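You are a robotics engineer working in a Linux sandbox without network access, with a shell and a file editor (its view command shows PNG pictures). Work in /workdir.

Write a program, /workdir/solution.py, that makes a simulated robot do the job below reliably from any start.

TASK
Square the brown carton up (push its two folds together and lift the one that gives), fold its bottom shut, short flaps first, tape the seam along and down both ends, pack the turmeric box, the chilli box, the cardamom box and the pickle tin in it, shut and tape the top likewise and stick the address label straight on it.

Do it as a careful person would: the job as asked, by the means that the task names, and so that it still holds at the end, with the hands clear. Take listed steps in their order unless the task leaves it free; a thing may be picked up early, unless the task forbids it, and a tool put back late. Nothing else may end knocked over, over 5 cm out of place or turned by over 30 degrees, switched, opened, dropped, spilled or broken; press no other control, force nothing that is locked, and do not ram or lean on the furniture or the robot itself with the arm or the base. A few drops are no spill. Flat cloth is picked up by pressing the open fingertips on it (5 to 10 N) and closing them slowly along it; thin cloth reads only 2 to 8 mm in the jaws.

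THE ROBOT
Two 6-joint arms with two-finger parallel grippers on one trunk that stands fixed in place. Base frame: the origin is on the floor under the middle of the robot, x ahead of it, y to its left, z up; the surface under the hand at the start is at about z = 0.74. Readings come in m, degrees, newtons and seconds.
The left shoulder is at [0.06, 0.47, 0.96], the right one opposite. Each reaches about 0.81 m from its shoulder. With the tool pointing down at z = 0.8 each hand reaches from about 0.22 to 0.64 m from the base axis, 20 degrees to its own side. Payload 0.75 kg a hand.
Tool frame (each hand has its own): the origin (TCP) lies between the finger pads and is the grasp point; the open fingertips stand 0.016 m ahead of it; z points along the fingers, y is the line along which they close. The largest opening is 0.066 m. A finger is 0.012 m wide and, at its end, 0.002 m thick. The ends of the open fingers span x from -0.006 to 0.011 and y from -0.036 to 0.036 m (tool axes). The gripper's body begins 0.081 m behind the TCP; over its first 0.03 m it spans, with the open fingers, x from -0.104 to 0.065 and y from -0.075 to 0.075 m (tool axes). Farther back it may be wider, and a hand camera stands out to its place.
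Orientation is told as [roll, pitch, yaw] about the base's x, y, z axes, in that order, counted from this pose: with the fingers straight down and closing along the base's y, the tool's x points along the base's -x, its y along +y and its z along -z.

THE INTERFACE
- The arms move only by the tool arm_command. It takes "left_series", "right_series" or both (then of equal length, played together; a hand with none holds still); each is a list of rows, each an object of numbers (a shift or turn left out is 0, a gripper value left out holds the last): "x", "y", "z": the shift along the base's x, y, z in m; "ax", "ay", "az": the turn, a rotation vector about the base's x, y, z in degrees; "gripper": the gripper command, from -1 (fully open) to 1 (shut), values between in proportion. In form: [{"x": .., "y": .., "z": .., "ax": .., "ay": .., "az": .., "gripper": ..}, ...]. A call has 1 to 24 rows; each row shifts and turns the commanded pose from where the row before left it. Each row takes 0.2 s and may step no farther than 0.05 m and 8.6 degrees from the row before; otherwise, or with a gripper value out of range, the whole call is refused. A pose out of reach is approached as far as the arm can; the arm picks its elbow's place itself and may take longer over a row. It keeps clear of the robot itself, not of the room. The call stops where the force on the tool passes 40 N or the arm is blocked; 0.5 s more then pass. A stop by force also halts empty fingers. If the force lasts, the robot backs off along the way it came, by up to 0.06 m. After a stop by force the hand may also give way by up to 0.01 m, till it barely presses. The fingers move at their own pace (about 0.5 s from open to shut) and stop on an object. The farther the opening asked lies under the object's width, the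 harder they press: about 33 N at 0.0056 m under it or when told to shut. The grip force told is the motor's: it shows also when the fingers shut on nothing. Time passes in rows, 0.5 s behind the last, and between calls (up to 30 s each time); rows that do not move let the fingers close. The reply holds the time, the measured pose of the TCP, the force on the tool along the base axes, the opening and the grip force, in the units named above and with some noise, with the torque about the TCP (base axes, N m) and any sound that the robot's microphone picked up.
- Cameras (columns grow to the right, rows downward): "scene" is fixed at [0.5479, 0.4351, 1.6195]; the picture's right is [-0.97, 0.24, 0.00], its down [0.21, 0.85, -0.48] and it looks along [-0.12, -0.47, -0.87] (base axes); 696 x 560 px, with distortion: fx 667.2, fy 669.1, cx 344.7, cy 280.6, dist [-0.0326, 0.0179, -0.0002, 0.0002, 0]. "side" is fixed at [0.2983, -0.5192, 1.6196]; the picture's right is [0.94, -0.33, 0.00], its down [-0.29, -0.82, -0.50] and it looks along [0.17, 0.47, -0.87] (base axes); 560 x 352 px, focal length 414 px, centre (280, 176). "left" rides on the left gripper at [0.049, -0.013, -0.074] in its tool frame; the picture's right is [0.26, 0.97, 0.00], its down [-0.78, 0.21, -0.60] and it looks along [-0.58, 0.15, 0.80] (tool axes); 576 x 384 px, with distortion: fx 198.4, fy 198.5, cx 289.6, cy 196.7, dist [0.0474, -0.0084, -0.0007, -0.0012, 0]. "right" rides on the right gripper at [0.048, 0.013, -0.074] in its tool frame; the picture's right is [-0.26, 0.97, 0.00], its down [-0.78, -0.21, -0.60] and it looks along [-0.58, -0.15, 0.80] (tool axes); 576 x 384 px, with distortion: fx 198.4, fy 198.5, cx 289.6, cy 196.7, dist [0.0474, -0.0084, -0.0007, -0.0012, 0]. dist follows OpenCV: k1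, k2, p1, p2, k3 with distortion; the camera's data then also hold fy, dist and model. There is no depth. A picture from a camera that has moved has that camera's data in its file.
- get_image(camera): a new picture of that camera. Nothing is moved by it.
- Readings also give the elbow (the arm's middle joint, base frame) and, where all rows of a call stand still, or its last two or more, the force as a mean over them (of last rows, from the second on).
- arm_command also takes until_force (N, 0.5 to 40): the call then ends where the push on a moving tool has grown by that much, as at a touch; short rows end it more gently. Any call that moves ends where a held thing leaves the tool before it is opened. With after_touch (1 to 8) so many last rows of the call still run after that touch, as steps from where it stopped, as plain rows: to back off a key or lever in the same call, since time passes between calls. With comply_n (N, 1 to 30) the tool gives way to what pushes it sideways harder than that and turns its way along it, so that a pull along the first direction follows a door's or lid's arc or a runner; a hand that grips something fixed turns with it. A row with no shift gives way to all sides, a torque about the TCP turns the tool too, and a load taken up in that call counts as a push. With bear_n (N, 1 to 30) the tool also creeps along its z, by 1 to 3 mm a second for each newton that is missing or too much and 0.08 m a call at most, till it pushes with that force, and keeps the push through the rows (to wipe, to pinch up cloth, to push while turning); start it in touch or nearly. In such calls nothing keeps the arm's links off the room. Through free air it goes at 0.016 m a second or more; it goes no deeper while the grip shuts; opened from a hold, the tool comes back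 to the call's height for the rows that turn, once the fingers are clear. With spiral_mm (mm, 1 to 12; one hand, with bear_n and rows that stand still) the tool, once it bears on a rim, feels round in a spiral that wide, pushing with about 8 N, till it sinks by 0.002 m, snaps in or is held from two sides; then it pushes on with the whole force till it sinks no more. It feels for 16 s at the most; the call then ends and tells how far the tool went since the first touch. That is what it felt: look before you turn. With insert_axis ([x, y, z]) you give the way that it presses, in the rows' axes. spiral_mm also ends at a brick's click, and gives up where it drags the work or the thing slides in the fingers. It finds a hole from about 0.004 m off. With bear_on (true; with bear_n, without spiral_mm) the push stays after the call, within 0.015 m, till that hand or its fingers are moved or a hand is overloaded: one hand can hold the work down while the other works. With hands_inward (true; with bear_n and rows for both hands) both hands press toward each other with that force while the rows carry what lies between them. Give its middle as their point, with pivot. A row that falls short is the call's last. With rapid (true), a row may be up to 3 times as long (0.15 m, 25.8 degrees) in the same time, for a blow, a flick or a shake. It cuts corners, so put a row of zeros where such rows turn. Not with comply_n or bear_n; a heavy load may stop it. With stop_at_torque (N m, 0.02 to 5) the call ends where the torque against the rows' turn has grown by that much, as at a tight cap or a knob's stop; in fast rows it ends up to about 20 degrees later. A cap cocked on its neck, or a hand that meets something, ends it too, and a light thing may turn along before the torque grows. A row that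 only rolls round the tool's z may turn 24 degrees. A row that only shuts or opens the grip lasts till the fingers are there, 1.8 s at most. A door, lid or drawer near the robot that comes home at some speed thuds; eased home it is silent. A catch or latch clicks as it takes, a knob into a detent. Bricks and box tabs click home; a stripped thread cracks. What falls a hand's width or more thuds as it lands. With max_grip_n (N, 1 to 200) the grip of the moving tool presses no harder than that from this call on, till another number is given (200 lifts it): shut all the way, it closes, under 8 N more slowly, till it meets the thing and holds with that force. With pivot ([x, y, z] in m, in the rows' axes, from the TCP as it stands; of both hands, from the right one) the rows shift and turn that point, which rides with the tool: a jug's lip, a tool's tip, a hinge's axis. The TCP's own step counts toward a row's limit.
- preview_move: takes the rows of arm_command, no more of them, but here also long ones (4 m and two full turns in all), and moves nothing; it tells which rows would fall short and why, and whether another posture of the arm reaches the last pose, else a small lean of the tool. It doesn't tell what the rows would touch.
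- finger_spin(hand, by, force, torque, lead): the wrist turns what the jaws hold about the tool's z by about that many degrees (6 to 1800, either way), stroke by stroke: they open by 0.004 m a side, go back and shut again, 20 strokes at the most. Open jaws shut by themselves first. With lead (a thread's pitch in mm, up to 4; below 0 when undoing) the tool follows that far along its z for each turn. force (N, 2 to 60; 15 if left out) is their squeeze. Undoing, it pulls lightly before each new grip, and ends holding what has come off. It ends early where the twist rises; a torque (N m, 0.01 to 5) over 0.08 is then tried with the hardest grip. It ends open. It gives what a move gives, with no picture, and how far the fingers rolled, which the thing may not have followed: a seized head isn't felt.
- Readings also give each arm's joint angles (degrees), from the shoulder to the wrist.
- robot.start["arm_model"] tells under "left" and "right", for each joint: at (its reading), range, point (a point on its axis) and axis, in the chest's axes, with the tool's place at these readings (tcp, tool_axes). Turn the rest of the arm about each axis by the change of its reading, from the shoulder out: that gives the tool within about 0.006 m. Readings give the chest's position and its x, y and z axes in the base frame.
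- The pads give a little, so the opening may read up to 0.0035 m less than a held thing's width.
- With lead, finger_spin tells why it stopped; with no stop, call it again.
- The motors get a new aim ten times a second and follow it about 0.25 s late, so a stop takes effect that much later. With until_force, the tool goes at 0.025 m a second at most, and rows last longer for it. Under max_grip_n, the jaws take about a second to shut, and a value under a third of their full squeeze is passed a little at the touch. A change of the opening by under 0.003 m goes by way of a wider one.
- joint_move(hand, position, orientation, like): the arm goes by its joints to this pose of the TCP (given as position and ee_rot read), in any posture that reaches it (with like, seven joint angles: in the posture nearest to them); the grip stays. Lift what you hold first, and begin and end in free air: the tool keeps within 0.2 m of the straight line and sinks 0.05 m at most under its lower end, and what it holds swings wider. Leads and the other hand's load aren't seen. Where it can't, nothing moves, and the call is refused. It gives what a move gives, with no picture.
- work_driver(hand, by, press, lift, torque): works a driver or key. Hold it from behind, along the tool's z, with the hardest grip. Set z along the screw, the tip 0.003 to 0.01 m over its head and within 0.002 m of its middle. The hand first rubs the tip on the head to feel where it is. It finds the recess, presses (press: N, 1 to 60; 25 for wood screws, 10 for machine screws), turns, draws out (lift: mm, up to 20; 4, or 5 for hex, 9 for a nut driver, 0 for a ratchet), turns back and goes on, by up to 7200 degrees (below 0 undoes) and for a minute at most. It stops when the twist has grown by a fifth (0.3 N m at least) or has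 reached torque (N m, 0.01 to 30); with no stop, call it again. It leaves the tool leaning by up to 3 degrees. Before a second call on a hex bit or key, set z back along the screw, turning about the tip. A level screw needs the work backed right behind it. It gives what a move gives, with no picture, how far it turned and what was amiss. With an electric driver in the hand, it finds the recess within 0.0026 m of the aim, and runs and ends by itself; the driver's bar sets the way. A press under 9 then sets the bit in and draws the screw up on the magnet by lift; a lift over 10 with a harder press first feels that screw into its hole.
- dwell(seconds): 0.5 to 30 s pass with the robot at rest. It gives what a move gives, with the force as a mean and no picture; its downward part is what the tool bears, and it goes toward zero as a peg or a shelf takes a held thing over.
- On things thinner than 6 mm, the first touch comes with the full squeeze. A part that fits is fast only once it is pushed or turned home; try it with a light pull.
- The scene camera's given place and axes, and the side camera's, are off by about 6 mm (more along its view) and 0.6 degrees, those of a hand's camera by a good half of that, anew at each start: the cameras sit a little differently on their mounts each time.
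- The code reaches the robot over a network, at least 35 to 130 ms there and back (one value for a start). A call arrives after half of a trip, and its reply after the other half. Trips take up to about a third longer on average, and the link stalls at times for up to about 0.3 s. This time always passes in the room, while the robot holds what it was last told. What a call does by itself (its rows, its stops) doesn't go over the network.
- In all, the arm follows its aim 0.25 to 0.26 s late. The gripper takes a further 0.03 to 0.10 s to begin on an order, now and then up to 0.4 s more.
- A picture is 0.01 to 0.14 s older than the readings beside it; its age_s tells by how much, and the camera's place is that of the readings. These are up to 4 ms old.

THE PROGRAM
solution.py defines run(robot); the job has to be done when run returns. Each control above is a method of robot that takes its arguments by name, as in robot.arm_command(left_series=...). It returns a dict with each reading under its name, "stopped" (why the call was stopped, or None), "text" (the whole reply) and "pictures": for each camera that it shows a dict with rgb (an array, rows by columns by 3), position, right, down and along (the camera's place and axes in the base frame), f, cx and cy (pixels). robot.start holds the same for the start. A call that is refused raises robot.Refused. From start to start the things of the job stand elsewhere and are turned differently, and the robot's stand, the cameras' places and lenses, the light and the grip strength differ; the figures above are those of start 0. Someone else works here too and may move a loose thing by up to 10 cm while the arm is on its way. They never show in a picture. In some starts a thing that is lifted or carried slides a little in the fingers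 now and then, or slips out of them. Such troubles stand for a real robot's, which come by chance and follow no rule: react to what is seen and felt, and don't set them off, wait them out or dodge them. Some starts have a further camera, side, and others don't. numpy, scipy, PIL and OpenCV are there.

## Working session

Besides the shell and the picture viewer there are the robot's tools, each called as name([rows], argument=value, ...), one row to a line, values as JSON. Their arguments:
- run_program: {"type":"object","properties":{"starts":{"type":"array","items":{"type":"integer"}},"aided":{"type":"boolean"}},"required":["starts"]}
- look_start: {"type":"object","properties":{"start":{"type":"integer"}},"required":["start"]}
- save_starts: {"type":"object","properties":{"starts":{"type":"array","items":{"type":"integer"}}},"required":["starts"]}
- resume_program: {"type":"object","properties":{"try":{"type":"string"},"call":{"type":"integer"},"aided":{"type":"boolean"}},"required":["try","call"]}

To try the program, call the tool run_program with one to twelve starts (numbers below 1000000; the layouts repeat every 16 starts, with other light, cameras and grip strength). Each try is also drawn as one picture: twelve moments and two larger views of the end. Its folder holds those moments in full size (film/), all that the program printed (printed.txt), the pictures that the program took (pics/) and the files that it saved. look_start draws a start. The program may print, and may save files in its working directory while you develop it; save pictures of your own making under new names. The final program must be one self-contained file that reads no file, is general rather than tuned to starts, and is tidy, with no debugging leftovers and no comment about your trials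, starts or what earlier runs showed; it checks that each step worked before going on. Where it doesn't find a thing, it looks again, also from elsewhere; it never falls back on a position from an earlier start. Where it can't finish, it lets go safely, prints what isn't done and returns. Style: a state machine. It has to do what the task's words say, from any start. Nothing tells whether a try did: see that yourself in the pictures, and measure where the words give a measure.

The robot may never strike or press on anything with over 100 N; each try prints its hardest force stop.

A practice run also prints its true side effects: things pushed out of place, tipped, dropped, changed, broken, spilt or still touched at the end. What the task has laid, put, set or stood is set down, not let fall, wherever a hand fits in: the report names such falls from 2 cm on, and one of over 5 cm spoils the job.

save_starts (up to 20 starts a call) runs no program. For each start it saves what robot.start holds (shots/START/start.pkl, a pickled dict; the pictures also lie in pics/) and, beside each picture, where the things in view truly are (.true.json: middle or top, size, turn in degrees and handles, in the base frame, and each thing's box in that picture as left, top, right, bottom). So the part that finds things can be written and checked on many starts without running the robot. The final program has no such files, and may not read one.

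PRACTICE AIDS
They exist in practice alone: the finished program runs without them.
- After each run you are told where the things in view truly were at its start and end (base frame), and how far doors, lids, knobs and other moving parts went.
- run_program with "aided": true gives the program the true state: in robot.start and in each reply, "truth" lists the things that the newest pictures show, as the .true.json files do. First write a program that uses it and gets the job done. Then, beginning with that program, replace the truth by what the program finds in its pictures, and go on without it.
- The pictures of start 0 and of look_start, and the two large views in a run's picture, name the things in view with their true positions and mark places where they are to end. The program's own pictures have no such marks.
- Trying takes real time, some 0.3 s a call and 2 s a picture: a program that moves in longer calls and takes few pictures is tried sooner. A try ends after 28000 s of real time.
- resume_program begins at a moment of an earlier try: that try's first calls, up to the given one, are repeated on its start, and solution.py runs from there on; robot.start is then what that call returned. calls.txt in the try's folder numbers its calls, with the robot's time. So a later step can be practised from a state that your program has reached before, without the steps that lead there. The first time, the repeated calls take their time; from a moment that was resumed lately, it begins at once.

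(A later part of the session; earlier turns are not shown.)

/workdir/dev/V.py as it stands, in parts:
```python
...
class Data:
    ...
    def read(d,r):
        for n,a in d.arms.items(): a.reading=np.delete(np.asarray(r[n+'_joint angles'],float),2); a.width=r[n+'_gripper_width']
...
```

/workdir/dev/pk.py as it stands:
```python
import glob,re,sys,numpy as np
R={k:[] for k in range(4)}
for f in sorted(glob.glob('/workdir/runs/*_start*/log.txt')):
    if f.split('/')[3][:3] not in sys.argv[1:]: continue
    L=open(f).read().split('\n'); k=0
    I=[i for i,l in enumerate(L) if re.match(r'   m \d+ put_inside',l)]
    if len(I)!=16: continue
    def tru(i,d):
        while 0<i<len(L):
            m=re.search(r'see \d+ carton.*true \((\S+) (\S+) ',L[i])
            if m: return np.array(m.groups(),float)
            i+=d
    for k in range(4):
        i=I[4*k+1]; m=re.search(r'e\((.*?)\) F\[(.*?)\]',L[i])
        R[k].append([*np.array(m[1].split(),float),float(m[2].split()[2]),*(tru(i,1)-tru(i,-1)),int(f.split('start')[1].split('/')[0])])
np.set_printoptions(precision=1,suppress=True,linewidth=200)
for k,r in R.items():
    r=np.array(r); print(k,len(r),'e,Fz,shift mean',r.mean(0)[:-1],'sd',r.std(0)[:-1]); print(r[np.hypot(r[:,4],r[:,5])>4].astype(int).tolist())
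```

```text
truly, at the end (base frame, m): brown carton middle [0.501, -0.103, 0.792], turned -63.0 degrees; address label middle [0.566, 0.165, 0.815], turned -90.0 degrees; brown carton left top flap middle [0.388, -0.072, 0.839], turned to 90.0 degrees (shut 90.0, open 0.0); brown carton left wall middle [0.368, -0.033, 0.792], turned to 89.9 degrees (shut 90.0, open 0.0); brown carton front top flap middle [0.462, -0.122, 0.843], turned to 90.3 degrees (shut 90.0, open 0.0); brown carton back top flap middle [0.384, -0.162, 0.843], turned to 90.3 degrees (shut 90.0, open 0.0); brown carton back wall middle [0.346, -0.181, 0.792], turned to 90.1 degrees (shut 90.0, open 0.0); brown carton right top flap middle [0.459, -0.212, 0.838], turned to 91.4 degrees (shut 90.0, open 0.0); brown carton right wall middle [0.478, -0.251, 0.792], turned to 89.9 degrees (shut 90.0, open 0.0); label feeder middle [0.592, 0.165, 0.777], turned -90.0 degrees; carton leaflet middle [0.795, -0.17, 0.873], turned -90.0 degrees
truly, parts that move: brown carton front bottom flap turns from 90 (shut) to 0 (open) degrees: 0 at the start, -0.1 to 90.3 on the way, 90 at the end; brown carton left bottom flap turns from 90 (shut) to 0 (open) degrees: 0 at the start, 0 to 94.3 on the way, 89.7 at the end; brown carton back bottom flap turns from 90 (shut) to 0 (open) degrees: 0 at the start, -0.5 to 90.3 on the way, 90 at the end; brown carton left wall turns from 90 (shut) to 0 (open) degrees: 2 at the start, 2 to 135 on the way, 89.9 at the end; brown carton right bottom flap turns from 90 (shut) to 0 (open) degrees: -0 at the start, -0 to 172 on the way, 89.7 at the end; brown carton back wall turns from 90 (shut) to 0 (open) degrees: 178 at the start, 45 to 178 on the way, 90.1 at the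 end; brown carton right wall turns from 90 (shut) to 0 (open) degrees: 2 at the start, 2 to 135 on the way, 89.9 at the end; brown carton left top flap turns from 90 (shut) to 0 (open) degrees: 0 at the start, 0 to 94.3 on the way, 90 at the end
forced drop 0 11 20
Trouble in tape: a move was stopped.
forced drop 2 4 11
Trouble in tape: the right arm was stopped on its way.
Trouble in tape: the tape gun was not found.
Trouble in tape: the tape gun was not found.
Trouble in tape: the tape gun was not found.
halted

start 81: the program ran to its end; ended at 1268 s after 853 calls; force stops 0; side effects: none; picture: runs/074_start81/film.png
truly, at the start (base frame, m): brown carton middle [0.46, -0.231, 0.742], turned -92.0 degrees; turmeric box middle [0.382, 0.225, 0.757], turned -31.0 degrees; brown carton inside top [0.415, -0.229, 0.828], turned -92.0 degrees; chilli box middle [0.388, 0.072, 0.757], turned 30.0 degrees; cardamom box middle [0.539, 0.222, 0.755], turned 149.0 degrees; pickle tin middle [0.383, -0.047, 0.761], turned 126.0 degrees; address label middle [0.578, 0.038, 0.815], turned -89.0 degrees; brown carton left bottom flap middle [0.371, -0.192, 0.749], turned to 0.0 degrees (shut 90.0, open 0.0); brown carton front bottom flap middle [0.366, -0.227, 0.742], turned to 0.0 degrees (shut 90.0, open 0.0); brown carton left wall middle [0.461, -0.196, 0.749], turned to 2.0 degrees (shut 90.0, open 0.0); label feeder middle [0.604, 0.039, 0.777], turned -89.0 degrees; brown carton back bottom flap middle [0.359, -0.397, 0.752], turned to 0.0 degrees (shut 90.0, open 0.0); brown carton left top flap middle [0.551, -0.199, 0.749], turned to 0.0 degrees (shut 90.0, open 0.0); brown carton back wall middle [0.453, -0.401, 0.752], turned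 to 178.0 degrees (shut 90.0, open 0.0); brown carton right bottom flap middle [0.362, -0.432, 0.745], turned to -0.0 degrees (shut 90.0, open 0.0); brown carton front top flap middle [0.554, -0.235, 0.742], turned to 0.0 degrees (shut 90.0, open 0.0)
truly, at the end (base frame, m): brown carton middle [0.51, -0.104, 0.792], turned -64.0 degrees; address label middle [0.392, -0.164, 0.845], turned -156.0 degrees; brown carton right top flap middle [0.466, -0.215, 0.838], turned to 91.5 degrees (shut 90.0, open 0.0); brown carton back top flap middle [0.395, -0.165, 0.843], turned to 90.1 degrees (shut 90.0, open 0.0)
truly, parts that move: brown carton left bottom flap turns from 90 (shut) to 0 (open) degrees: 0 at the start, 0 to 94.4 on the way, 89.7 at the end; brown carton front bottom flap turns from 90 (shut) to 0 (open) degrees: 0 at the start, -0.4 to 90.3 on the way, 90 at the end; brown carton left wall turns from 90 (shut) to 0 (open) degrees: 2 at the start, 2 to 135 on the way, 88.3 at the end; brown carton back bottom flap turns from 90 (shut) to 0 (open) degrees: 0 at the start, 0 to 90.3 on the way, 90 at the end; brown carton left top flap turns from 90 (shut) to 0 (open) degrees: 0 at the start, 0 to 94.6 on the way, 90 at the end; brown carton back wall turns from 90 (shut) to 0 (open) degrees: 178 at the start, 45 to 178 on the way, 91.7 at the end; brown carton right bottom flap turns from 90 (shut) to 0 (open) degrees: -0 at the start, -0 to 172 on the way, 89.7 at the end; brown carton front top flap turns from 90 (shut) to 0 (open) degrees: 0 at the start, -0.9 to 90.3 on the way, 90.2 at the end
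forced drop 2 5 11
Trouble in tape: the right arm was stopped on its way.
The job is done.

start 82: the program ran to its end; ended at 834 s after 536 calls; force stops 10, the hardest at 54 N; side effects: none; picture: runs/074_start82/film.png
truly, at the start (base frame, m): brown carton middle [0.496, -0.185, 0.742], turned -90.0 degrees; turmeric box middle [0.35, -0.007, 0.757], turned 166.0 degrees; brown carton inside top [0.451, -0.185, 0.828], turned -90.0 degrees; chilli box middle [0.399, 0.149, 0.757], turned -157.0 degrees; cardamom box middle [0.501, 0.02, 0.755], turned -80.0 degrees; pickle tin middle [0.51, 0.212, 0.761], turned 25.0 degrees; address label middle [0.616, 0.065, 0.815], turned -90.0 degrees; brown carton left bottom flap middle [0.406, -0.15, 0.749], turned to 0.0 degrees (shut 90.0, open 0.0); brown carton front bottom flap middle [0.402, -0.185, 0.742], turned to 0.0 degrees (shut 90.0, open 0.0); brown carton left wall middle [0.496, -0.15, 0.749], turned to 2.0 degrees (shut 90.0, open 0.0); brown carton back bottom flap middle [0.402, -0.355, 0.752], turned to 0.0 degrees (shut 90.0, open 0.0); label feeder middle [0.642, 0.065, 0.777], turned -90.0 degrees; brown carton left top flap middle [0.586, -0.15, 0.749], turned to 0.0 degrees (shut 90.0, open 0.0); brown carton right bottom flap middle [0.406, -0.39, 0.745], turned to -0.0 degrees (shut 90.0, open 0.0); brown carton back wall middle [0.496, -0.355, 0.752], turned to 178.0 degrees (shut 90.0, open 0.0); brown carton front top flap middle [0.59, -0.185, 0.742], turned to 0.0 degrees (shut 90.0, open 0.0)
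truly, at the end (base frame, m): brown carton middle [0.26, -0.264, 0.876], turned -56.0 degrees; turmeric box middle [0.346, 0.245, 0.757], turned 166.0 degrees; brown carton inside top [0.331, -0.215, 0.921], turned -56.0 degrees; chilli box middle [0.399, 0.149, 0.757], turned -157.0 degrees; cardamom box middle [0.501, 0.02, 0.755], turned -80.0 degrees; pickle tin middle [0.51, 0.212, 0.761], turned 25.0 degrees; address label middle [0.616, 0.065, 0.815], turned -90.0 degrees; brown carton right bottom flap middle [0.379, -0.282, 0.923], turned to 90.7 degrees (shut 90.0, open 0.0); brown carton front bottom flap middle [0.295, -0.24, 0.927], turned to 90.1 degrees (shut 90.0, open 0.0); brown carton right wall middle [0.402, -0.318, 0.876], turned to 87.7 degrees (shut 90.0, open 0.0); brown carton back bottom flap middle [0.371, -0.196, 0.927], turned to 90.1 degrees (shut 90.0, open 0.0); brown carton left bottom flap middle [0.287, -0.154, 0.923], turned to 89.8 degrees (shut 90.0, open 0.0); brown carton back wall middle [0.407, -0.171, 0.876], turned to 92.3 degrees (shut 90.0, open 0.0); brown carton right top flap middle [0.402, -0.318, 0.787], turned to -0.0 degrees (shut 90.0, open 0.0); brown carton front top flap middle [0.26, -0.264, 0.783], turned to 0.9 degrees (shut 90.0, open 0.0)
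truly, parts that move: brown carton left bottom flap turns from 90 (shut) to 0 (open) degrees: 0 at the start, 0 to 94.5 on the way, 89.8 at the end; brown carton front bottom flap turns from 90 (shut) to 0 (open) degrees: 0 at the start, 0 to 90.3 on the way, 90.1 at the end; brown carton left wall turns from 90 (shut) to 0 (open) degrees: 2 at the start, 2 to 135 on the way, 87.7 at the end; brown carton back bottom flap turns from 90 (shut) to 0 (open) degrees: 0 at the start, 0 to 90.3 on the way, 90.1 at the end; brown carton left top flap turns from 90 (shut) to 0 (open) degrees: 0 at the start, 0 to 0 on the way, 0 at the end; brown carton right bottom flap turns from 90 (shut) to 0 (open) degrees: -0 at the start, -0 to 172 on the way, 90.7 at the end; brown carton back wall turns from 90 (shut) to 0 (open) degrees: 178 at the start, 45 to 178 on the way, 92.3 at the end; brown carton front top flap turns from 90 (shut) to 0 (open) degrees: 0 at the start, -0.5 to 1.4 on the way, 0.9 at the end
forced drop 3 9 18
Trouble in tape: the right arm was stopped on its way.
Trouble in fetch_gun: a move was stopped.
Trouble in fetch_gun: a move was stopped.
Trouble in fetch_gun: a move was stopped.
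Trouble in fetch_gun: a move was stopped.
Trouble in fetch_gun: a move was stopped.
Trouble in fetch_gun: a move was stopped.
Trouble in fetch_gun: a move was stopped.
Trouble in fetch_gun: a move was stopped.
Trouble in fetch_gun: a move was stopped.
Trouble in fetch_gun: a move was stopped.
Not done: shut and tape the bottom; pack the goods; shut and tape the top; stick the label on straight.

start 83: the program ran to its end; ended at 1341 s after 919 calls; force stops 0; side effects: none; picture: runs/074_start83/film.png
truly, at the start (base frame, m): brown carton middle [0.509, -0.006, 0.742], turned -89.0 degrees; turmeric box middle [0.318, 0.113, 0.757], turned -31.0 degrees; brown carton inside top [0.464, -0.007, 0.828], turned -89.0 degrees; chilli box middle [0.377, 0.315, 0.757], turned -90.0 degrees; cardamom box middle [0.412, 0.184, 0.755], turned -91.0 degrees; pickle tin middle [0.616, 0.351, 0.761], turned -14.0 degrees; address label middle [0.539, 0.225, 0.815], turned -91.0 degrees; label feeder middle [0.565, 0.225, 0.777], turned -91.0 degrees; brown carton front bottom flap middle [0.415, -0.007, 0.742], turned to 0.0 degrees (shut 90.0, open 0.0); brown carton left bottom flap middle [0.419, 0.028, 0.749], turned to 0.0 degrees (shut 90.0, open 0.0); brown carton back bottom flap middle [0.417, -0.177, 0.752], turned to 0.0 degrees (shut 90.0, open 0.0); brown carton right bottom flap middle [0.421, -0.212, 0.745], turned to -0.0 degrees (shut 90.0, open 0.0); brown carton left wall middle [0.509, 0.029, 0.749], turned to 2.0 degrees (shut 90.0, open 0.0); brown carton back wall middle [0.511, -0.176, 0.752], turned to 178.0 degrees (shut 90.0, open 0.0); brown carton right wall middle [0.511, -0.212, 0.745], turned to 2.0 degrees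 (shut 90.0, open 0.0)
truly, at the end (base frame, m): brown carton middle [0.508, -0.097, 0.792], turned -64.0 degrees; address label middle [0.39, -0.156, 0.845], turned -154.0 degrees; brown carton right top flap middle [0.465, -0.208, 0.837], turned to 92.8 degrees (shut 90.0, open 0.0); brown carton back top flap middle [0.393, -0.159, 0.843], turned to 90.2 degrees (shut 90.0, open 0.0)
truly, parts that move: brown carton front bottom flap turns from 90 (shut) to 0 (open) degrees: 0 at the start, -0.7 to 90.3 on the way, 90 at the end; brown carton left bottom flap turns from 90 (shut) to 0 (open) degrees: 0 at the start, 0 to 94.7 on the way, 89.7 at the end; brown carton back bottom flap turns from 90 (shut) to 0 (open) degrees: 0 at the start, 0 to 90.3 on the way, 90 at the end; brown carton right bottom flap turns from 90 (shut) to 0 (open) degrees: -0 at the start, -0 to 172 on the way, 89.7 at the end; brown carton left wall turns from 90 (shut) to 0 (open) degrees: 2 at the start, 2 to 135 on the way, 88.6 at the end; brown carton back wall turns from 90 (shut) to 0 (open) degrees: 178 at the start, 45 to 178 on the way, 91.4 at the end; brown carton right wall turns from 90 (shut) to 0 (open) degrees: 2 at the start, 2 to 135 on the way, 88.6 at the end; brown carton right top flap turns from 90 (shut) to 0 (open) degrees: -0 at the start, -0 to 172 on the way, 92.8 at the end
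Trouble in tape: the tape gun does not sit in the jaws.
The tape gun has shifted in the jaws.
forced drop 2 5 10
Trouble in tape: the right arm was stopped on its way.
The job is done.

start 84: the program ran to its end; ended at 1170 s after 822 calls; force stops 0; side effects: pa gun on the floor; pa carton back top is still touched; pa carton front top is still touched; picture: runs/074_start84/film.png
truly, at the start (base frame, m): brown carton middle [0.514, -0.186, 0.742], turned -94.0 degrees; turmeric box middle [0.446, 0.02, 0.757], turned -6.0 degrees; brown carton inside top [0.47, -0.183, 0.828], turned -94.0 degrees; chilli box middle [0.437, 0.157, 0.757], turned 25.0 degrees; cardamom box middle [0.547, 0.028, 0.755], turned -98.0 degrees; pickle tin middle [0.507, 0.292, 0.761], turned -64.0 degrees; address label middle [0.657, 0.147, 0.815], turned -63.0 degrees; brown carton left bottom flap middle [0.427, -0.145, 0.749], turned to 0.0 degrees (shut 90.0, open 0.0); brown carton front bottom flap middle [0.421, -0.18, 0.742], turned to 0.0 degrees (shut 90.0, open 0.0); brown carton left wall middle [0.517, -0.151, 0.749], turned to 2.0 degrees (shut 90.0, open 0.0); brown carton back bottom flap middle [0.41, -0.349, 0.752], turned to 0.0 degrees (shut 90.0, open 0.0); brown carton right bottom flap middle [0.412, -0.385, 0.745], turned to -0.0 degrees (shut 90.0, open 0.0); brown carton back wall middle [0.504, -0.355, 0.752], turned to 178.0 degrees (shut 90.0, open 0.0); brown carton left top flap middle [0.606, -0.156, 0.749], turned to 0.0 degrees (shut 90.0, open 0.0); brown carton right wall middle [0.501, -0.391, 0.745], turned to 2.0 degrees (shut 90.0, open 0.0); brown carton front top flap middle [0.608, -0.192, 0.742], turned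 to 0.0 degrees (shut 90.0, open 0.0)
truly, at the end (base frame, m): brown carton middle [0.508, -0.09, 0.792], turned -63.0 degrees; address label middle [0.657, 0.147, 0.815], turned -63.0 degrees; brown carton left top flap middle [0.398, -0.06, 0.839], turned to 90.0 degrees (shut 90.0, open 0.0); brown carton left wall middle [0.378, -0.023, 0.792], turned to 87.7 degrees (shut 90.0, open 0.0); brown carton front top flap middle [0.47, -0.109, 0.843], turned to 90.3 degrees (shut 90.0, open 0.0); brown carton back top flap middle [0.395, -0.154, 0.843], turned to 90.3 degrees (shut 90.0, open 0.0); brown carton back wall middle [0.356, -0.173, 0.792], turned to 92.3 degrees (shut 90.0, open 0.0); brown carton right top flap middle [0.466, -0.203, 0.838], turned to 91.3 degrees (shut 90.0, open 0.0); brown carton right wall middle [0.487, -0.24, 0.792], turned to 87.7 degrees (shut 90.0, open 0.0); label feeder middle [0.68, 0.159, 0.777], turned -63.0 degrees; carton leaflet middle [0.836, -0.18, 0.873], turned -85.0 degrees
truly, parts that move: brown carton left bottom flap turns from 90 (shut) to 0 (open) degrees: 0 at the start, 0 to 95 on the way, 89.7 at the end; brown carton front bottom flap turns from 90 (shut) to 0 (open) degrees: 0 at the start, -0.3 to 90.3 on the way, 90 at the end; brown carton left wall turns from 90 (shut) to 0 (open) degrees: 2 at the start, 2 to 135 on the way, 87.7 at the end; brown carton back bottom flap turns from 90 (shut) to 0 (open) degrees: 0 at the start, 0 to 90.3 on the way, 90 at the end; brown carton right bottom flap turns from 90 (shut) to 0 (open) degrees: -0 at the start, -0 to 172 on the way, 89.7 at the end; brown carton back wall turns from 90 (shut) to 0 (open) degrees: 178 at the start, 45 to 178 on the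 way, 92.3 at the end; brown carton left top flap turns from 90 (shut) to 0 (open) degrees: 0 at the start, 0 to 94 on the way, 90 at the end; brown carton right wall turns from 90 (shut) to 0 (open) degrees: 2 at the start, 2 to 135 on the way, 87.7 at the end
forced drop 5 4 5
Trouble in tape: the right arm was stopped on its way.
forced drop 1 4 5
Trouble in tape: the right arm was stopped on its way.
Trouble in tape: the tape gun was not found.
Trouble in tape: the tape gun was not found.
Trouble in tape: the tape gun was not found.
Trouble in tape: the tape gun was not found.
halted

start 85: the program ran to its end; ended at 1173 s after 810 calls; force stops 0; side effects: none; picture: runs/074_start85/film.png
truly, at the start (base frame, m): brown carton middle [0.531, -0.216, 0.742], turned -98.0 degrees; turmeric box middle [0.413, -0.015, 0.757], turned 93.0 degrees; brown carton inside top [0.487, -0.21, 0.828], turned -98.0 degrees; chilli box middle [0.358, 0.141, 0.757], turned -142.0 degrees; cardamom box middle [0.497, 0.106, 0.755], turned 18.0 degrees; pickle tin middle [0.574, 0.2, 0.761], turned 134.0 degrees; address label middle [0.616, 0.065, 0.815], turned -90.0 degrees; brown carton front bottom flap middle [0.438, -0.203, 0.742], turned to 0.0 degrees (shut 90.0, open 0.0); brown carton left bottom flap middle [0.447, -0.169, 0.749], turned to 0.0 degrees (shut 90.0, open 0.0); brown carton back bottom flap middle [0.415, -0.371, 0.752], turned to 0.0 degrees (shut 90.0, open 0.0); brown carton right bottom flap middle [0.414, -0.407, 0.745], turned to -0.0 degrees (shut 90.0, open 0.0); brown carton left wall middle [0.536, -0.181, 0.749], turned to 2.0 degrees (shut 90.0, open 0.0); brown carton back wall middle [0.508, -0.384,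 0.752], turned to 178.0 degrees (shut 90.0, open 0.0); brown carton right wall middle [0.503, -0.419, 0.745], turned to 2.0 degrees (shut 90.0, open 0.0); brown carton left top flap middle [0.625, -0.193, 0.749], turned to 0.0 degrees (shut 90.0, open 0.0); label feeder middle [0.642, 0.065, 0.777], turned -90.0 degrees
truly, at the end (base frame, m): brown carton middle [0.512, -0.099, 0.792], turned -64.0 degrees; address label middle [0.391, -0.144, 0.845], turned -155.0 degrees; brown carton right top flap middle [0.468, -0.211, 0.835], turned to 95.4 degrees (shut 90.0, open 0.0); brown carton back top flap middle [0.396, -0.16, 0.843], turned to 90.1 degrees (shut 90.0, open 0.0)
truly, parts that move: brown carton front bottom flap turns from 90 (shut) to 0 (open) degrees: 0 at the start, -0.5 to 90.3 on the way, 90 at the end; brown carton left bottom flap turns from 90 (shut) to 0 (open) degrees: 0 at the start, 0 to 94.5 on the way, 89.7 at the end; brown carton back bottom flap turns from 90 (shut) to 0 (open) degrees: 0 at the start, -0.9 to 90.3 on the way, 90 at the end; brown carton right bottom flap turns from 90 (shut) to 0 (open) degrees: -0 at the start, -0 to 172 on the way, 89.7 at the end; brown carton left wall turns from 90 (shut) to 0 (open) degrees: 2 at the start, 2 to 135 on the way, 88.4 at the end; brown carton back wall turns from 90 (shut) to 0 (open) degrees: 178 at the start, 45 to 178 on the way, 91.6 at the end; brown carton right wall turns from 90 (shut) to 0 (open) degrees: 2 at the start, 2 to 135 on the way, 88.4 at the end; brown carton left top flap turns from 90 (shut) to 0 (open) degrees: 0 at the start, 0 to 94.6 on the way, 89.9 at the end
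forced drop 0 19 21
Trouble in tape: a move was stopped.
forced drop 2 7 10
Trouble in tape: the right arm was stopped on its way.
The job is done.

start 86: the program ran to its end; ended at 1515 s after 1028 calls; force stops 1, the hardest at 51 N; side effects: none; picture: runs/074_start86/film.png
truly, at the start (base frame, m): brown carton middle [0.46, -0.081, 0.742], turned -83.0 degrees; turmeric box middle [0.381, 0.138, 0.757], turned 131.0 degrees; brown carton inside top [0.415, -0.086, 0.828], turned -83.0 degrees; chilli box middle [0.406, 0.3, 0.757], turned 102.0 degrees; cardamom box middle [0.531, 0.131, 0.755], turned 35.0 degrees; pickle tin middle [0.507, 0.305, 0.761], turned -106.0 degrees; address label middle [0.602, 0.286, 0.815], turned -79.0 degrees; brown carton left bottom flap middle [0.366, -0.057, 0.749], turned to 0.0 degrees (shut 90.0, open 0.0); brown carton front bottom flap middle [0.367, -0.093, 0.742], turned to 0.0 degrees (shut 90.0, open 0.0); label feeder middle [0.628, 0.291, 0.777], turned -79.0 degrees; brown carton left wall middle [0.455, -0.046, 0.749], turned to 2.0 degrees (shut 90.0, open 0.0); brown carton back bottom flap middle [0.389, -0.261, 0.752], turned to 0.0 degrees (shut 90.0, open 0.0); brown carton left top flap middle [0.544, -0.034, 0.749], turned to 0.0 degrees (shut 90.0, open 0.0); brown carton right bottom flap middle [0.397, -0.296, 0.745], turned to -0.0 degrees (shut 90.0, open 0.0); brown carton back wall middle [0.482, -0.249, 0.752], turned to 178.0 degrees (shut 90.0, open 0.0); brown carton front top flap middle [0.553, -0.068, 0.742], turned to 0.0 degrees (shut 90.0, open 0.0)
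truly, at the end (base frame, m): brown carton middle [0.514, -0.108, 0.792], turned -64.0 degrees; address label middle [0.397, -0.163, 0.845], turned -154.0 degrees; brown carton right top flap middle [0.47, -0.218, 0.837], turned to 92.8 degrees (shut 90.0, open 0.0); brown carton back top flap middle [0.397, -0.167, 0.843], turned to 90.2 degrees (shut 90.0, open 0.0)
truly, parts that move: brown carton left bottom flap turns from 90 (shut) to 0 (open) degrees: 0 at the start, 0 to 94.7 on the way, 89.7 at the end; brown carton front bottom flap turns from 90 (shut) to 0 (open) degrees: 0 at the start, 0 to 90.3 on the way, 90 at the end; brown carton left wall turns from 90 (shut) to 0 (open) degrees: 2 at the start, 2 to 135 on the way, 89 at the end; brown carton back bottom flap turns from 90 (shut) to 0 (open) degrees: 0 at the start, 0 to 90.3 on the way, 90 at the end; brown carton left top flap turns from 90 (shut) to 0 (open) degrees: 0 at the start, -0.1 to 94.7 on the way, 89.9 at the end; brown carton right bottom flap turns from 90 (shut) to 0 (open) degrees: -0 at the start, -0 to 172 on the way, 89.7 at the end; brown carton back wall turns from 90 (shut) to 0 (open) degrees: 178 at the start, 45 to 178 on the way, 91 at the end; brown carton front top flap turns from 90 (shut) to 0 (open) degrees: 0 at the start, -5.1 to 90.3 on the way, 90.2 at the end
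Trouble in make_room: a move was stopped.
Trouble in make_room: the left arm was stopped on its way.
Trouble in make_room: a move was stopped.
forced drop 3 7 18
Trouble in tape: the right arm was stopped on its way.
Trouble in fetch_gun: a move was stopped.
Trouble in shut: the long flap is not in the jaws.
forced drop 0 7 21
Trouble in tape: a move was stopped.
The job is done.

start 87: the program ran to its end; ended at 862 s after 503 calls; force stops 0; side effects: pa carton is still touched; picture: runs/074_start87/film.png
truly, at the start (base frame, m): brown carton middle [0.501, -0.207, 0.742], turned -101.0 degrees; turmeric box middle [0.395, 0.243, 0.757], turned 103.0 degrees; brown carton inside top [0.457, -0.198, 0.828], turned -101.0 degrees; chilli box middle [0.371, 0.132, 0.757], turned 26.0 degrees; cardamom box middle [0.398, 0.026, 0.755], turned -151.0 degrees; pickle tin middle [0.555, -0.014, 0.761], turned -155.0 degrees; address label middle [0.576, 0.165, 0.815], turned -108.0 degrees; brown carton left bottom flap middle [0.42, -0.155, 0.749], turned to 0.0 degrees (shut 90.0, open 0.0); brown carton front bottom flap middle [0.409, -0.188, 0.742], turned to 0.0 degrees (shut 90.0, open 0.0); brown carton left wall middle [0.508, -0.173, 0.749], turned to 2.0 degrees (shut 90.0, open 0.0); brown carton back bottom flap middle [0.375, -0.355, 0.752], turned to 0.0 degrees (shut 90.0, open 0.0); brown carton back wall middle [0.467, -0.374, 0.752], turned to 178.0 degrees (shut 90.0, open 0.0); brown carton left top flap middle [0.596, -0.19, 0.749], turned to 0.0 degrees (shut 90.0, open 0.0); brown carton front top flap middle [0.593, -0.226, 0.742], turned to 0.0 degrees (shut 90.0, open 0.0); brown carton back top flap middle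 [0.559, -0.392, 0.752], turned to 0.0 degrees (shut 90.0, open 0.0)
truly, at the end (base frame, m): brown carton middle [0.205, -0.293, 0.857], turned -74.0 degrees; turmeric box middle [0.395, 0.243, 0.757], turned 103.0 degrees; brown carton inside top [0.278, -0.269, 0.917], turned -74.0 degrees; chilli box middle [0.371, 0.132, 0.757], turned 26.0 degrees; cardamom box middle [0.491, 0.288, 0.755], turned -151.0 degrees; pickle tin middle [0.548, 0.046, 0.761], turned -125.0 degrees; address label middle [0.576, 0.165, 0.815], turned -108.0 degrees; brown carton right bottom flap middle [0.3, -0.346, 0.923], turned to 89.9 degrees (shut 90.0, open 0.0); brown carton back bottom flap middle [0.319, -0.261, 0.933], turned to 87.3 degrees (shut 90.0, open 0.0); brown carton right wall middle [0.32, -0.388, 0.88], turned to 88.9 degrees (shut 90.0, open 0.0); brown carton front bottom flap middle [0.236, -0.281, 0.916], turned to 88.8 degrees (shut 90.0, open 0.0); brown carton back wall middle [0.369, -0.249, 0.889], turned to 91.1 degrees (shut 90.0, open 0.0); brown carton left bottom flap middle [0.256, -0.196, 0.915], turned to 89.7 degrees (shut 90.0, open 0.0); brown carton right top flap middle [0.337, -0.388, 0.791], turned to 0.2 degrees (shut 90.0, open 0.0); brown carton left wall middle [0.254, -0.154, 0.867], turned to 88.9 degrees (shut 90.0, open 0.0)
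truly, parts that move: brown carton left bottom flap turns from 90 (shut) to 0 (open) degrees: 0 at the start, 0 to 94.4 on the way, 89.7 at the end; brown carton front bottom flap turns from 90 (shut) to 0 (open) degrees: 0 at the start, -0.2 to 90.3 on the way, 88.8 at the end; brown carton left wall turns from 90 (shut) to 0 (open) degrees: 2 at the start, 2 to 135 on the way, 88.9 at the end; brown carton back bottom flap turns from 90 (shut) to 0 (open) degrees: 0 at the start, 0 to 90.3 on the way, 87.3 at the end; brown carton back wall turns from 90 (shut) to 0 (open) degrees: 178 at the start, 45 to 178 on the way, 91.1 at the end; brown carton left top flap turns from 90 (shut) to 0 (open) degrees: 0 at the start, -0.1 to 0 on the way, -0.1 at the end; brown carton front top flap turns from 90 (shut) to 0 (open) degrees: 0 at the start, 0 to 1.1 on the way, 0.7 at the end; brown carton back top flap turns from 90 (shut) to 0 (open) degrees: 0 at the start, -1 to 0.4 on the way, -0.6 at the end
forced drop 3 9 16
Trouble in tape: the right arm was stopped on its way.
Trouble in recover: the carton was not found.
Trouble in recover: the carton was not found.
Trouble in recover: the carton was not found.
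Trouble in recover: the carton was not found.
Trouble in recover: the carton was not found.
Trouble in recover: the carton was not found.
Trouble in recover: the carton was not found.
Trouble in recover: the carton was not found.
Trouble in recover: the carton was not found.
Not done: shut and tape the bottom; pack the goods; shut and tape the top; stick the label on straight.

start 88: the program ran to its end; ended at 1293 s after 884 calls; force stops 0; side effects: none; picture: runs/074_start88/film.png
truly, at the start (base frame, m): brown carton middle [0.482, -0.207, 0.742], turned -96.0 degrees; turmeric box middle [0.327, 0.05, 0.757], turned -159.0 degrees; brown carton inside top [0.438, -0.202, 0.828], turned -96.0 degrees; chilli box middle [0.321, 0.176, 0.757], turned 78.0 degrees; cardamom box middle [0.462, -0.011, 0.755], turned 115.0 degrees; pickle tin middle [0.481, 0.164, 0.761], turned 77.0 degrees; address label middle [0.572, 0.027, 0.815], turned -100.0 degrees; brown carton left bottom flap middle [0.397, -0.162, 0.749], turned to 0.0 degrees (shut 90.0, open 0.0); brown carton front bottom flap middle [0.389, -0.197, 0.742], turned to 0.0 degrees (shut 90.0, open 0.0); brown carton left wall middle [0.486, -0.172, 0.749], turned to 2.0 degrees (shut 90.0, open 0.0); brown carton back bottom flap middle [0.37, -0.366, 0.752], turned to 0.0 degrees (shut 90.0, open 0.0); brown carton back wall middle [0.463, -0.376, 0.752], turned to 178.0 degrees (shut 90.0, open 0.0); brown carton left top flap middle [0.575, -0.182, 0.749], turned to 0.0 degrees (shut 90.0, open 0.0); brown carton right bottom flap middle [0.37, -0.401, 0.745], turned to 0.0 degrees (shut 90.0, open 0.0); brown carton front top flap middle [0.575, -0.218, 0.742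], turned to 0.0 degrees (shut 90.0, open 0.0); brown carton back top flap middle [0.556, -0.387, 0.752], turned to -0.1 degrees (shut 90.0, open 0.0)
truly, at the end (base frame, m): brown carton middle [0.516, -0.099, 0.792], turned -63.0 degrees; address label middle [0.404, -0.159, 0.845], turned -154.0 degrees; brown carton right top flap middle [0.475, -0.21, 0.839], turned to 90.8 degrees (shut 90.0, open 0.0); brown carton back top flap middle [0.401, -0.162, 0.843], turned to 90.2 degrees (shut 90.0, open 0.0)
truly, parts that move: brown carton left bottom flap turns from 90 (shut) to 0 (open) degrees: 0 at the start, 0 to 94.6 on the way, 89.7 at the end; brown carton front bottom flap turns from 90 (shut) to 0 (open) degrees: 0 at the start, 0 to 90.3 on the way, 90 at the end; brown carton left wall turns from 90 (shut) to 0 (open) degrees: 2 at the start, 2 to 135 on the way, 88.8 at the end; brown carton back bottom flap turns from 90 (shut) to 0 (open) degrees: 0 at the start, -1 to 90.3 on the way, 90 at the end; brown carton back wall turns from 90 (shut) to 0 (open) degrees: 178 at the start, 45 to 178 on the way, 91.2 at the end; brown carton left top flap turns from 90 (shut) to 0 (open) degrees: 0 at the start, -1.1 to 94.8 on the way, 89.9 at the end; brown carton right bottom flap turns from 90 (shut) to 0 (open) degrees: 0 at the start, 0 to 172 on the way, 89.7 at the end; brown carton front top flap turns from 90 (shut) to 0 (open) degrees: 0 at the start, -1.3 to 90.3 on the way, 90.2 at the end
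forced drop 3 8 16
Trouble in tape: the right arm was stopped on its way.
forced drop 2 6 10
Trouble in tape: the right arm was stopped on its way.
Trouble in recover: a move was stopped.
The job is done.
```

```bash
cd /workdir; for s in 76 79 83 86 88; do echo $s; grep "XX\|!!" runs/074_start$s/log.txt | sed "s/; the commanded.*//; s/XX Trouble//; s/'//g" | cut -c1-170; done; python3 dev/pk.py 074; cat > /tmp/a.py <<'E'
exec(open('/workdir/dev/J.py').read())
o=[]
for s in (78,80,82,87):
    f=sorted(glob.glob(f'/workdir/runs/074_start{s}/film/*'))[-1]; print(f); o.append(cv2.resize(cv2.imread(f),(640,440),interpolation=cv2.INTER_AREA))
cv2.imwrite('/workdir/v/a.png',np.vstack([np.hstack(o[:2]),np.hstack(o[2:])]))
E
python3 /tmp/a.py
```

```text
76
  !! forced drop 0 11 19 (449 -685 901)
  (a move was stopped) [tape:2202, _tg:2468, take_gun:1806, move:434]
  (a move leads out of reach) [tape:2209, draw_tape:1991, tape_seam:1962, land_roller:1954, correct:455, move:431]
  !! forced drop 0 15 19 (452 -682 923)
  (a move was stopped) [tape:2202, _tg:2468, take_gun:1806, move:434]
79
  !! forced drop 2 13 15 (592 -491 932)
  (the right arm was stopped on its way) [tape:2209, draw_tape:1989, tape_right_end:1937, reach_one:1319, reach:1310, approach:553, swing:505]
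  (a move leads out of reach) [shut:2195, fold_long_flaps:1729, move:431]
  !! forced drop 2 5 10 (592 -380 1041)
  (the right arm was stopped on its way) [tape:2209, draw_tape:1989, tape_right_end:1937, reach_one:1319, reach:1310, approach:553, swing:505]
83
  (the tape gun does not sit in the jaws) [tape:2203, see_gun_in_hand:1890]
  !! forced drop 2 5 10 (587 -395 1044)
  (the right arm was stopped on its way) [tape:2209, draw_tape:1989, tape_right_end:1937, reach_one:1319, reach:1310, approach:553, swing:505]
86
  !! arm_command 53 90.0 stopped in row 4 (left hand): the held thing left the tool
  (a move was stopped) [make_room:2150, park:1434, relocate:1418, lift_good:1381, move_one:438, move:434]
  !! arm_command 88 141.3 stopped in row 3 (left hand): the held thing left the tool
  (the left arm was stopped on its way) [make_room:2150, park:1434, relocate:1419, put_down:1386, approach:553, swing:505]
  !! arm_command 124 196.3 stopped in row 4 (left hand): the held thing left the tool
  (a move was stopped) [make_room:2150, park:1434, relocate:1418, lift_good:1381, move_one:438, move:434]
  !! forced drop 3 7 18 (444 -109 1316)
  (the right arm was stopped on its way) [tape:2210, put_gun_back:1817, swing:505]
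  !! arm_command 446 681.4 stopped in row 8 (right hand): the force on the tool passed its limit at 51 N (the readings are from after the stop)
  (a move was stopped) [fetch_gun:2218, pick_up_fallen_gun:1874, move:434]
  (the long flap is not in the jaws) [shut:2195, fold_long_flaps:1717, crease_long_flap:1709]
  !! forced drop 0 7 21 (452 -530 852)
  (a move was stopped) [tape:2202, _tg:2468, take_gun:1806, move:434]
88
  !! forced drop 3 8 16 (453 -133 1304)
  (the right arm was stopped on its way) [tape:2210, put_gun_back:1817, swing:505]
  !! forced drop 2 6 10 (597 -394 1007)
  (the right arm was stopped on its way) [tape:2209, draw_tape:1989, tape_right_end:1937, reach_one:1319, reach:1310, approach:553, swing:505]
  !! arm_command 644 931.5 stopped in row 1 (right hand): the held thing left the tool
  (a move was stopped) [recover:2312, let_go:2298, put_gun_back:1825, correct:455, move:434]
0 10 e,Fz,shift mean [ 0.  -1.2  3.2  6.2  0.8  0.5] sd [0.9 1.6 1.6 1.7 1.  0.7]
[]
1 10 e,Fz,shift mean [-1.7 -0.3  3.9  6.   0.3  0.7] sd [1.3 1.1 2.1 1.8 0.8 1. ]
[]
2 10 e,Fz,shift mean [-1.6 -2.7  0.4  3.4  0.   0. ] sd [1.1 2.1 1.1 1.4 0.  0. ]
[]
3 10 e,Fz,shift mean [-1.4 -2.2  0.8  2.7  0.   0. ] sd [1.4 1.  1.  0.8 0.  0. ]
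[]
/workdir/runs/074_start78/film/11_1301s.png
/workdir/runs/074_start80/film/11_1203s.png
/workdir/runs/074_start82/film/11_834s.png
/workdir/runs/074_start87/film/11_862s.png
```

View /workdir/v/a.png

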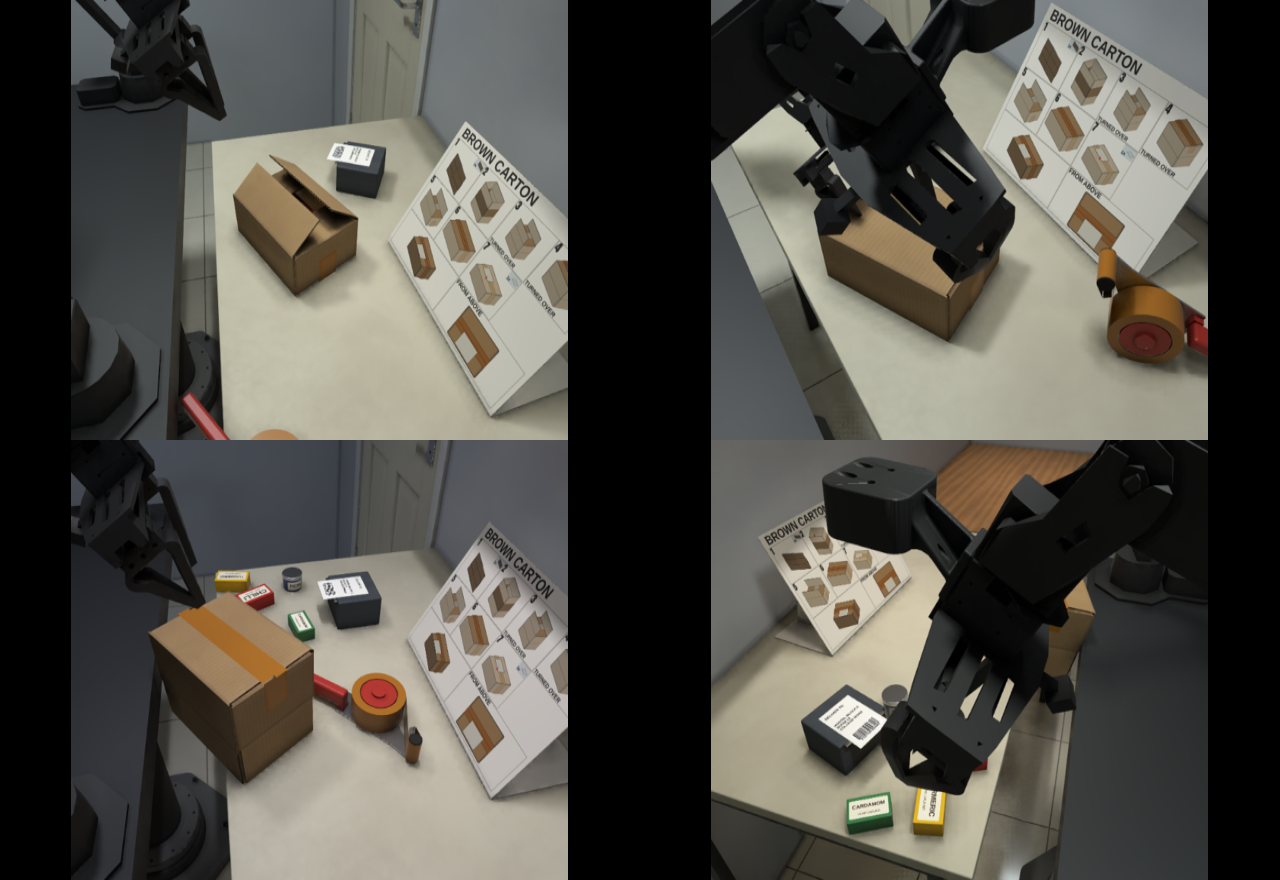

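```bash
cd /workdir; grep -B7 "XX.*land_roller" runs/074_start76/log.txt | cut -c1-165; grep -B5 "XX.*fold_long" runs/074_start79/log.txt | cut -c1-185; grep -B3 -A18 "XX.*does not sit" runs/074_start83/log.txt | grep "take_gun\|put_gun\|XX" | cut -c1-125; grep "see_gun" runs/074_start83/log.txt | cut -c1-100; grep -m1 -B5 "XX.*not in the jaws" runs/074_start78/log.txt | cut -c1-185; sed -n '/def fold_long_flaps/,/def turn_over/p' src/60_job.py
```

```text
  see_gun_in_hand 308 ('(192 33 22)', '[0 -12 0]', 'at', '(-161 0 -34)', 'sup 0.07', ' | true (332 -219 878) y-63.0 t90 bbf=90 fbf=90 lbf=90 lw=87 rbf=91') cpu 0.3
   m 309 tape_right_end:1941 | r (477 -329 882) e(0 0 0) F[1 -2 -1] w19.9 q5=-76 T-0.25
  heard 310 rip, rip
   m 310 tape_right_end:1943 | r (464 -298 951) e(2 2 1) F[8 -2 -12] w19.9 q5=-71 T-0.45
   m 312 tape_seam:1960 | r (462 -296 959) e(10 -15 7) F[6 2 -3] w19.9 q5=-1 T0.22
  see_gun_in_hand 316 ('(197 28 24)', '[-2 -12 -1]', 'at', '(-129 2 35)', 'sup 0.09', ' | true (331 -219 878) y-63.0 t90 bbf=90 fbf=90 lbf=90 lw=87 rbf=91') cpu 0.3
   m 317 land_roller:1953 | r (459 -301 954) e(7 -21 4) F[9 2 -3] w19.9 q5=0 T0.19
  XX Trouble('a move leads out of reach') ['tape:2209', 'draw_tape:1991', 'tape_seam:1962', 'land_roller:1954', 'correct:455', 'move:431']
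   m 256 fold_long_flaps:1722 | l (359 -40 969) e(-1 -3 5) F[3 -7 -5] w24.9 q5=-52 T0.11
   a 260 fold_long_flaps:1727 l (396 -105 1030) e(1 -2 0) [61 36 49 -4 52 7] 6.6s
   m 261 fold_long_flaps:1727 | l (368 -120 954) e(-3 1 7) F[5 -2 11] w65.9 q5=36 T0.33
   m 262 fold_long_flaps:1728 | r (454 -260 948) e(-3 4 2) F[0 0 3] w11.8 q5=116 T0.15
   m 262 fold_long_flaps:1729 | r (454 -260 948) e(-3 4 2) F[0 0 3] w11.8 q5=116 T0.15
  XX Trouble('a move leads out of reach') ['shut:2195', 'fold_long_flaps:1729', 'move:431']
   m 534 take_gun:1799 | r (457 -531 760) e(-1 0 -3) F[1 0 4] w49.7 q5=46 T-0.01
   m 535 take_gun:1800 | r (458 -531 760) e(-1 0 -3) F[1 0 5] w21.1 q5=46 T0.01
   m 536 take_gun:1806 | r (455 -552 991) e(5 -2 -5) F[1 0 -9] w20.1 q5=111 T0.16
  XX Trouble('the tape gun does not sit in the jaws') ['tape:2203', 'see_gun_in_hand:1890']
   m 556 put_gun_back:1826 | r (458 -505 774) e(-3 -1 2) F[0 0 1] w19.7 q5=48 T-0.06
   m 557 put_gun_back:1829 | r (456 -506 762) e(-5 -1 -1) F[0 -1 2] w19.5 q5=46 T0.05
   m 558 put_gun_back:1830 | r (455 -506 761) e(-6 -2 -1) F[-1 0 0] w50.3 q5=46 T-0.05
   m 559 put_gun_back:1831 | r (459 -506 834) e(-2 -1 1) F[0 1 -5] w50.3 q5=57 T0.06
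  see_gun_in_hand 192 ('(191 31 -6)', '[-2 -1 1]', 'at', '(-166 -10 105)', 'sup 0.14', ' | true (336
  see_gun_in_hand 202 ('(191 31 -5)', '[-1 -1 -1]', 'at', '(-162 1 -38)', 'sup 0.15', ' | true (337 
  see_gun_in_hand 209 ('(192 30 -7)', '[-1 0 0]', 'at', '(-116 -1 33)', 'sup 0.10', ' | true (336 -2
  see_gun_in_hand 217 ('(193 32 -12)', '[-1 2 0]', 'at', '(-11 -4 17)', 'sup 0.12', ' | true (337 -2
  see_gun_in_hand 226 ('(192 31 -17)', '[-1 3 0]', 'at', '(160 -5 -3)', 'sup 0.11', ' | true (336 -2
  XX Trouble('the tape gun does not sit in the jaws') ['tape:2203', 'see_gun_in_hand:1890']
  see_gun_in_hand 609 ('(189 31 -37)', '[-2 18 1]', 'at', '(-202 -72 192)', 'sup 0.08', ' | true (51
  see_gun_in_hand 636 ('(195 30 4)', '[-1 -4 1]', 'at', '(-199 -32 185)', 'sup 0.11', ' | true (509 
  see_gun_in_hand 807 ('(190 32 -26)', '[-1 4 1]', 'at', '(-202 -61 191)', 'sup 0.14', ' | true (508
  see_gun_in_hand 817 ('(189 31 -26)', '[0 4 -1]', 'at', '(-162 1 -30)', 'sup 0.10', ' | true (508 -
  see_gun_in_hand 825 ('(191 30 -28)', '[-1 5 0]', 'at', '(-114 -2 32)', 'sup 0.13', ' | true (508 -
  see_gun_in_hand 833 ('(192 32 -31)', '[-1 6 0]', 'at', '(-12 -5 15)', 'sup 0.09', ' | true (508 -9
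  see_gun_in_hand 843 ('(190 34 -28)', '[0 5 0]', 'at', '(161 4 0)', 'sup 0.12', ' | true (508 -97 7
== fetch_gun call 583 t 871.2 cpu 61
   a 584 pick_up_fallen_gun:1865 r (207 -495 839) e(0 2 0) [-22 -8 146 10 62 15] 15.6s
  see 587 gun moved 1.1 FallenGun (229 -527) yaw -55.3 sup 0.77 n 232 doubt (4 4) cpu 0.0  | true (292 -596 769) y-56.0 t0
   m 588 pick_up_fallen_gun:1866 | r (204 -497 822) e(-2 1 73) F[3 1 3] w49.6 q5=57 T0.07
   m 589 pick_up_fallen_gun:1867 | r (204 -497 821) e(-2 0 72) F[2 0 4] w0.1 q5=56 T-0.13
  XX Trouble('the tape gun is not in the jaws') ['fetch_gun:2218', 'pick_up_fallen_gun:1869']
    def fold_long_flaps(self):
        """Fold both in, till they lie under the left hand's fingers."""
        body, c = self.body, self.carton
        self.crease_long_flap(self.right)
        if self.left.push.any():
            body.move(left=[self.left.by(UP * 0.025), Goal(c.at(0.16, 0.04, 0.06))], step=0.02)
        body.move(left=self.crease_long_flap(self.left))
        body.move(left=Goal(opening=0.025))
        body.move(left=self.left.back(0.06))
        c.flaps[[0, 3]] = 88, 36
        arcs = [[Goal(c.at(along, 0.055 - 0.056 * sin(a), 0.006 + 0.056 * cos(a)), self.holding.axes, WIDE,
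                      -(c.across * cos(a) + UP * sin(a)) * push) for a, push in ((25, 0), (40, 2), (55, 4), (72, 5))]
                for along in (0.074, 0.082, 0.09)]
        body.move(left=body.approach(self.left, [[arc[0].shifted(UP * 0.05)] + arc for arc in arcs])[1:], step=0.008)
        body.move(right=Goal(opening=0.012))
        body.move(right=self.right.by(-c.along * 0.045), step=0.012)

    def press_long_flaps(self):
        """Come down with the left hand on long flaps that have been folded before."""
        self.body.rest(self.right)
        way = self.reach_one("carton", self.left, lambda: [[self.holding.shifted(UP * up).pushing(NONE) for up in (0.078, 0)]])
        self.body.move(left=way[1], step=0.008)

    def hold_long_flaps(self):
        self.body.move(left=self.holding, step=0.008)
        self.carton.flaps[:] = 89, 91, 85, 85
        self.see("carton")
        if self.carton.flaps[2:].min() < 70:
            raise Trouble("the long flaps are not down")

    def turn_over(self):
```

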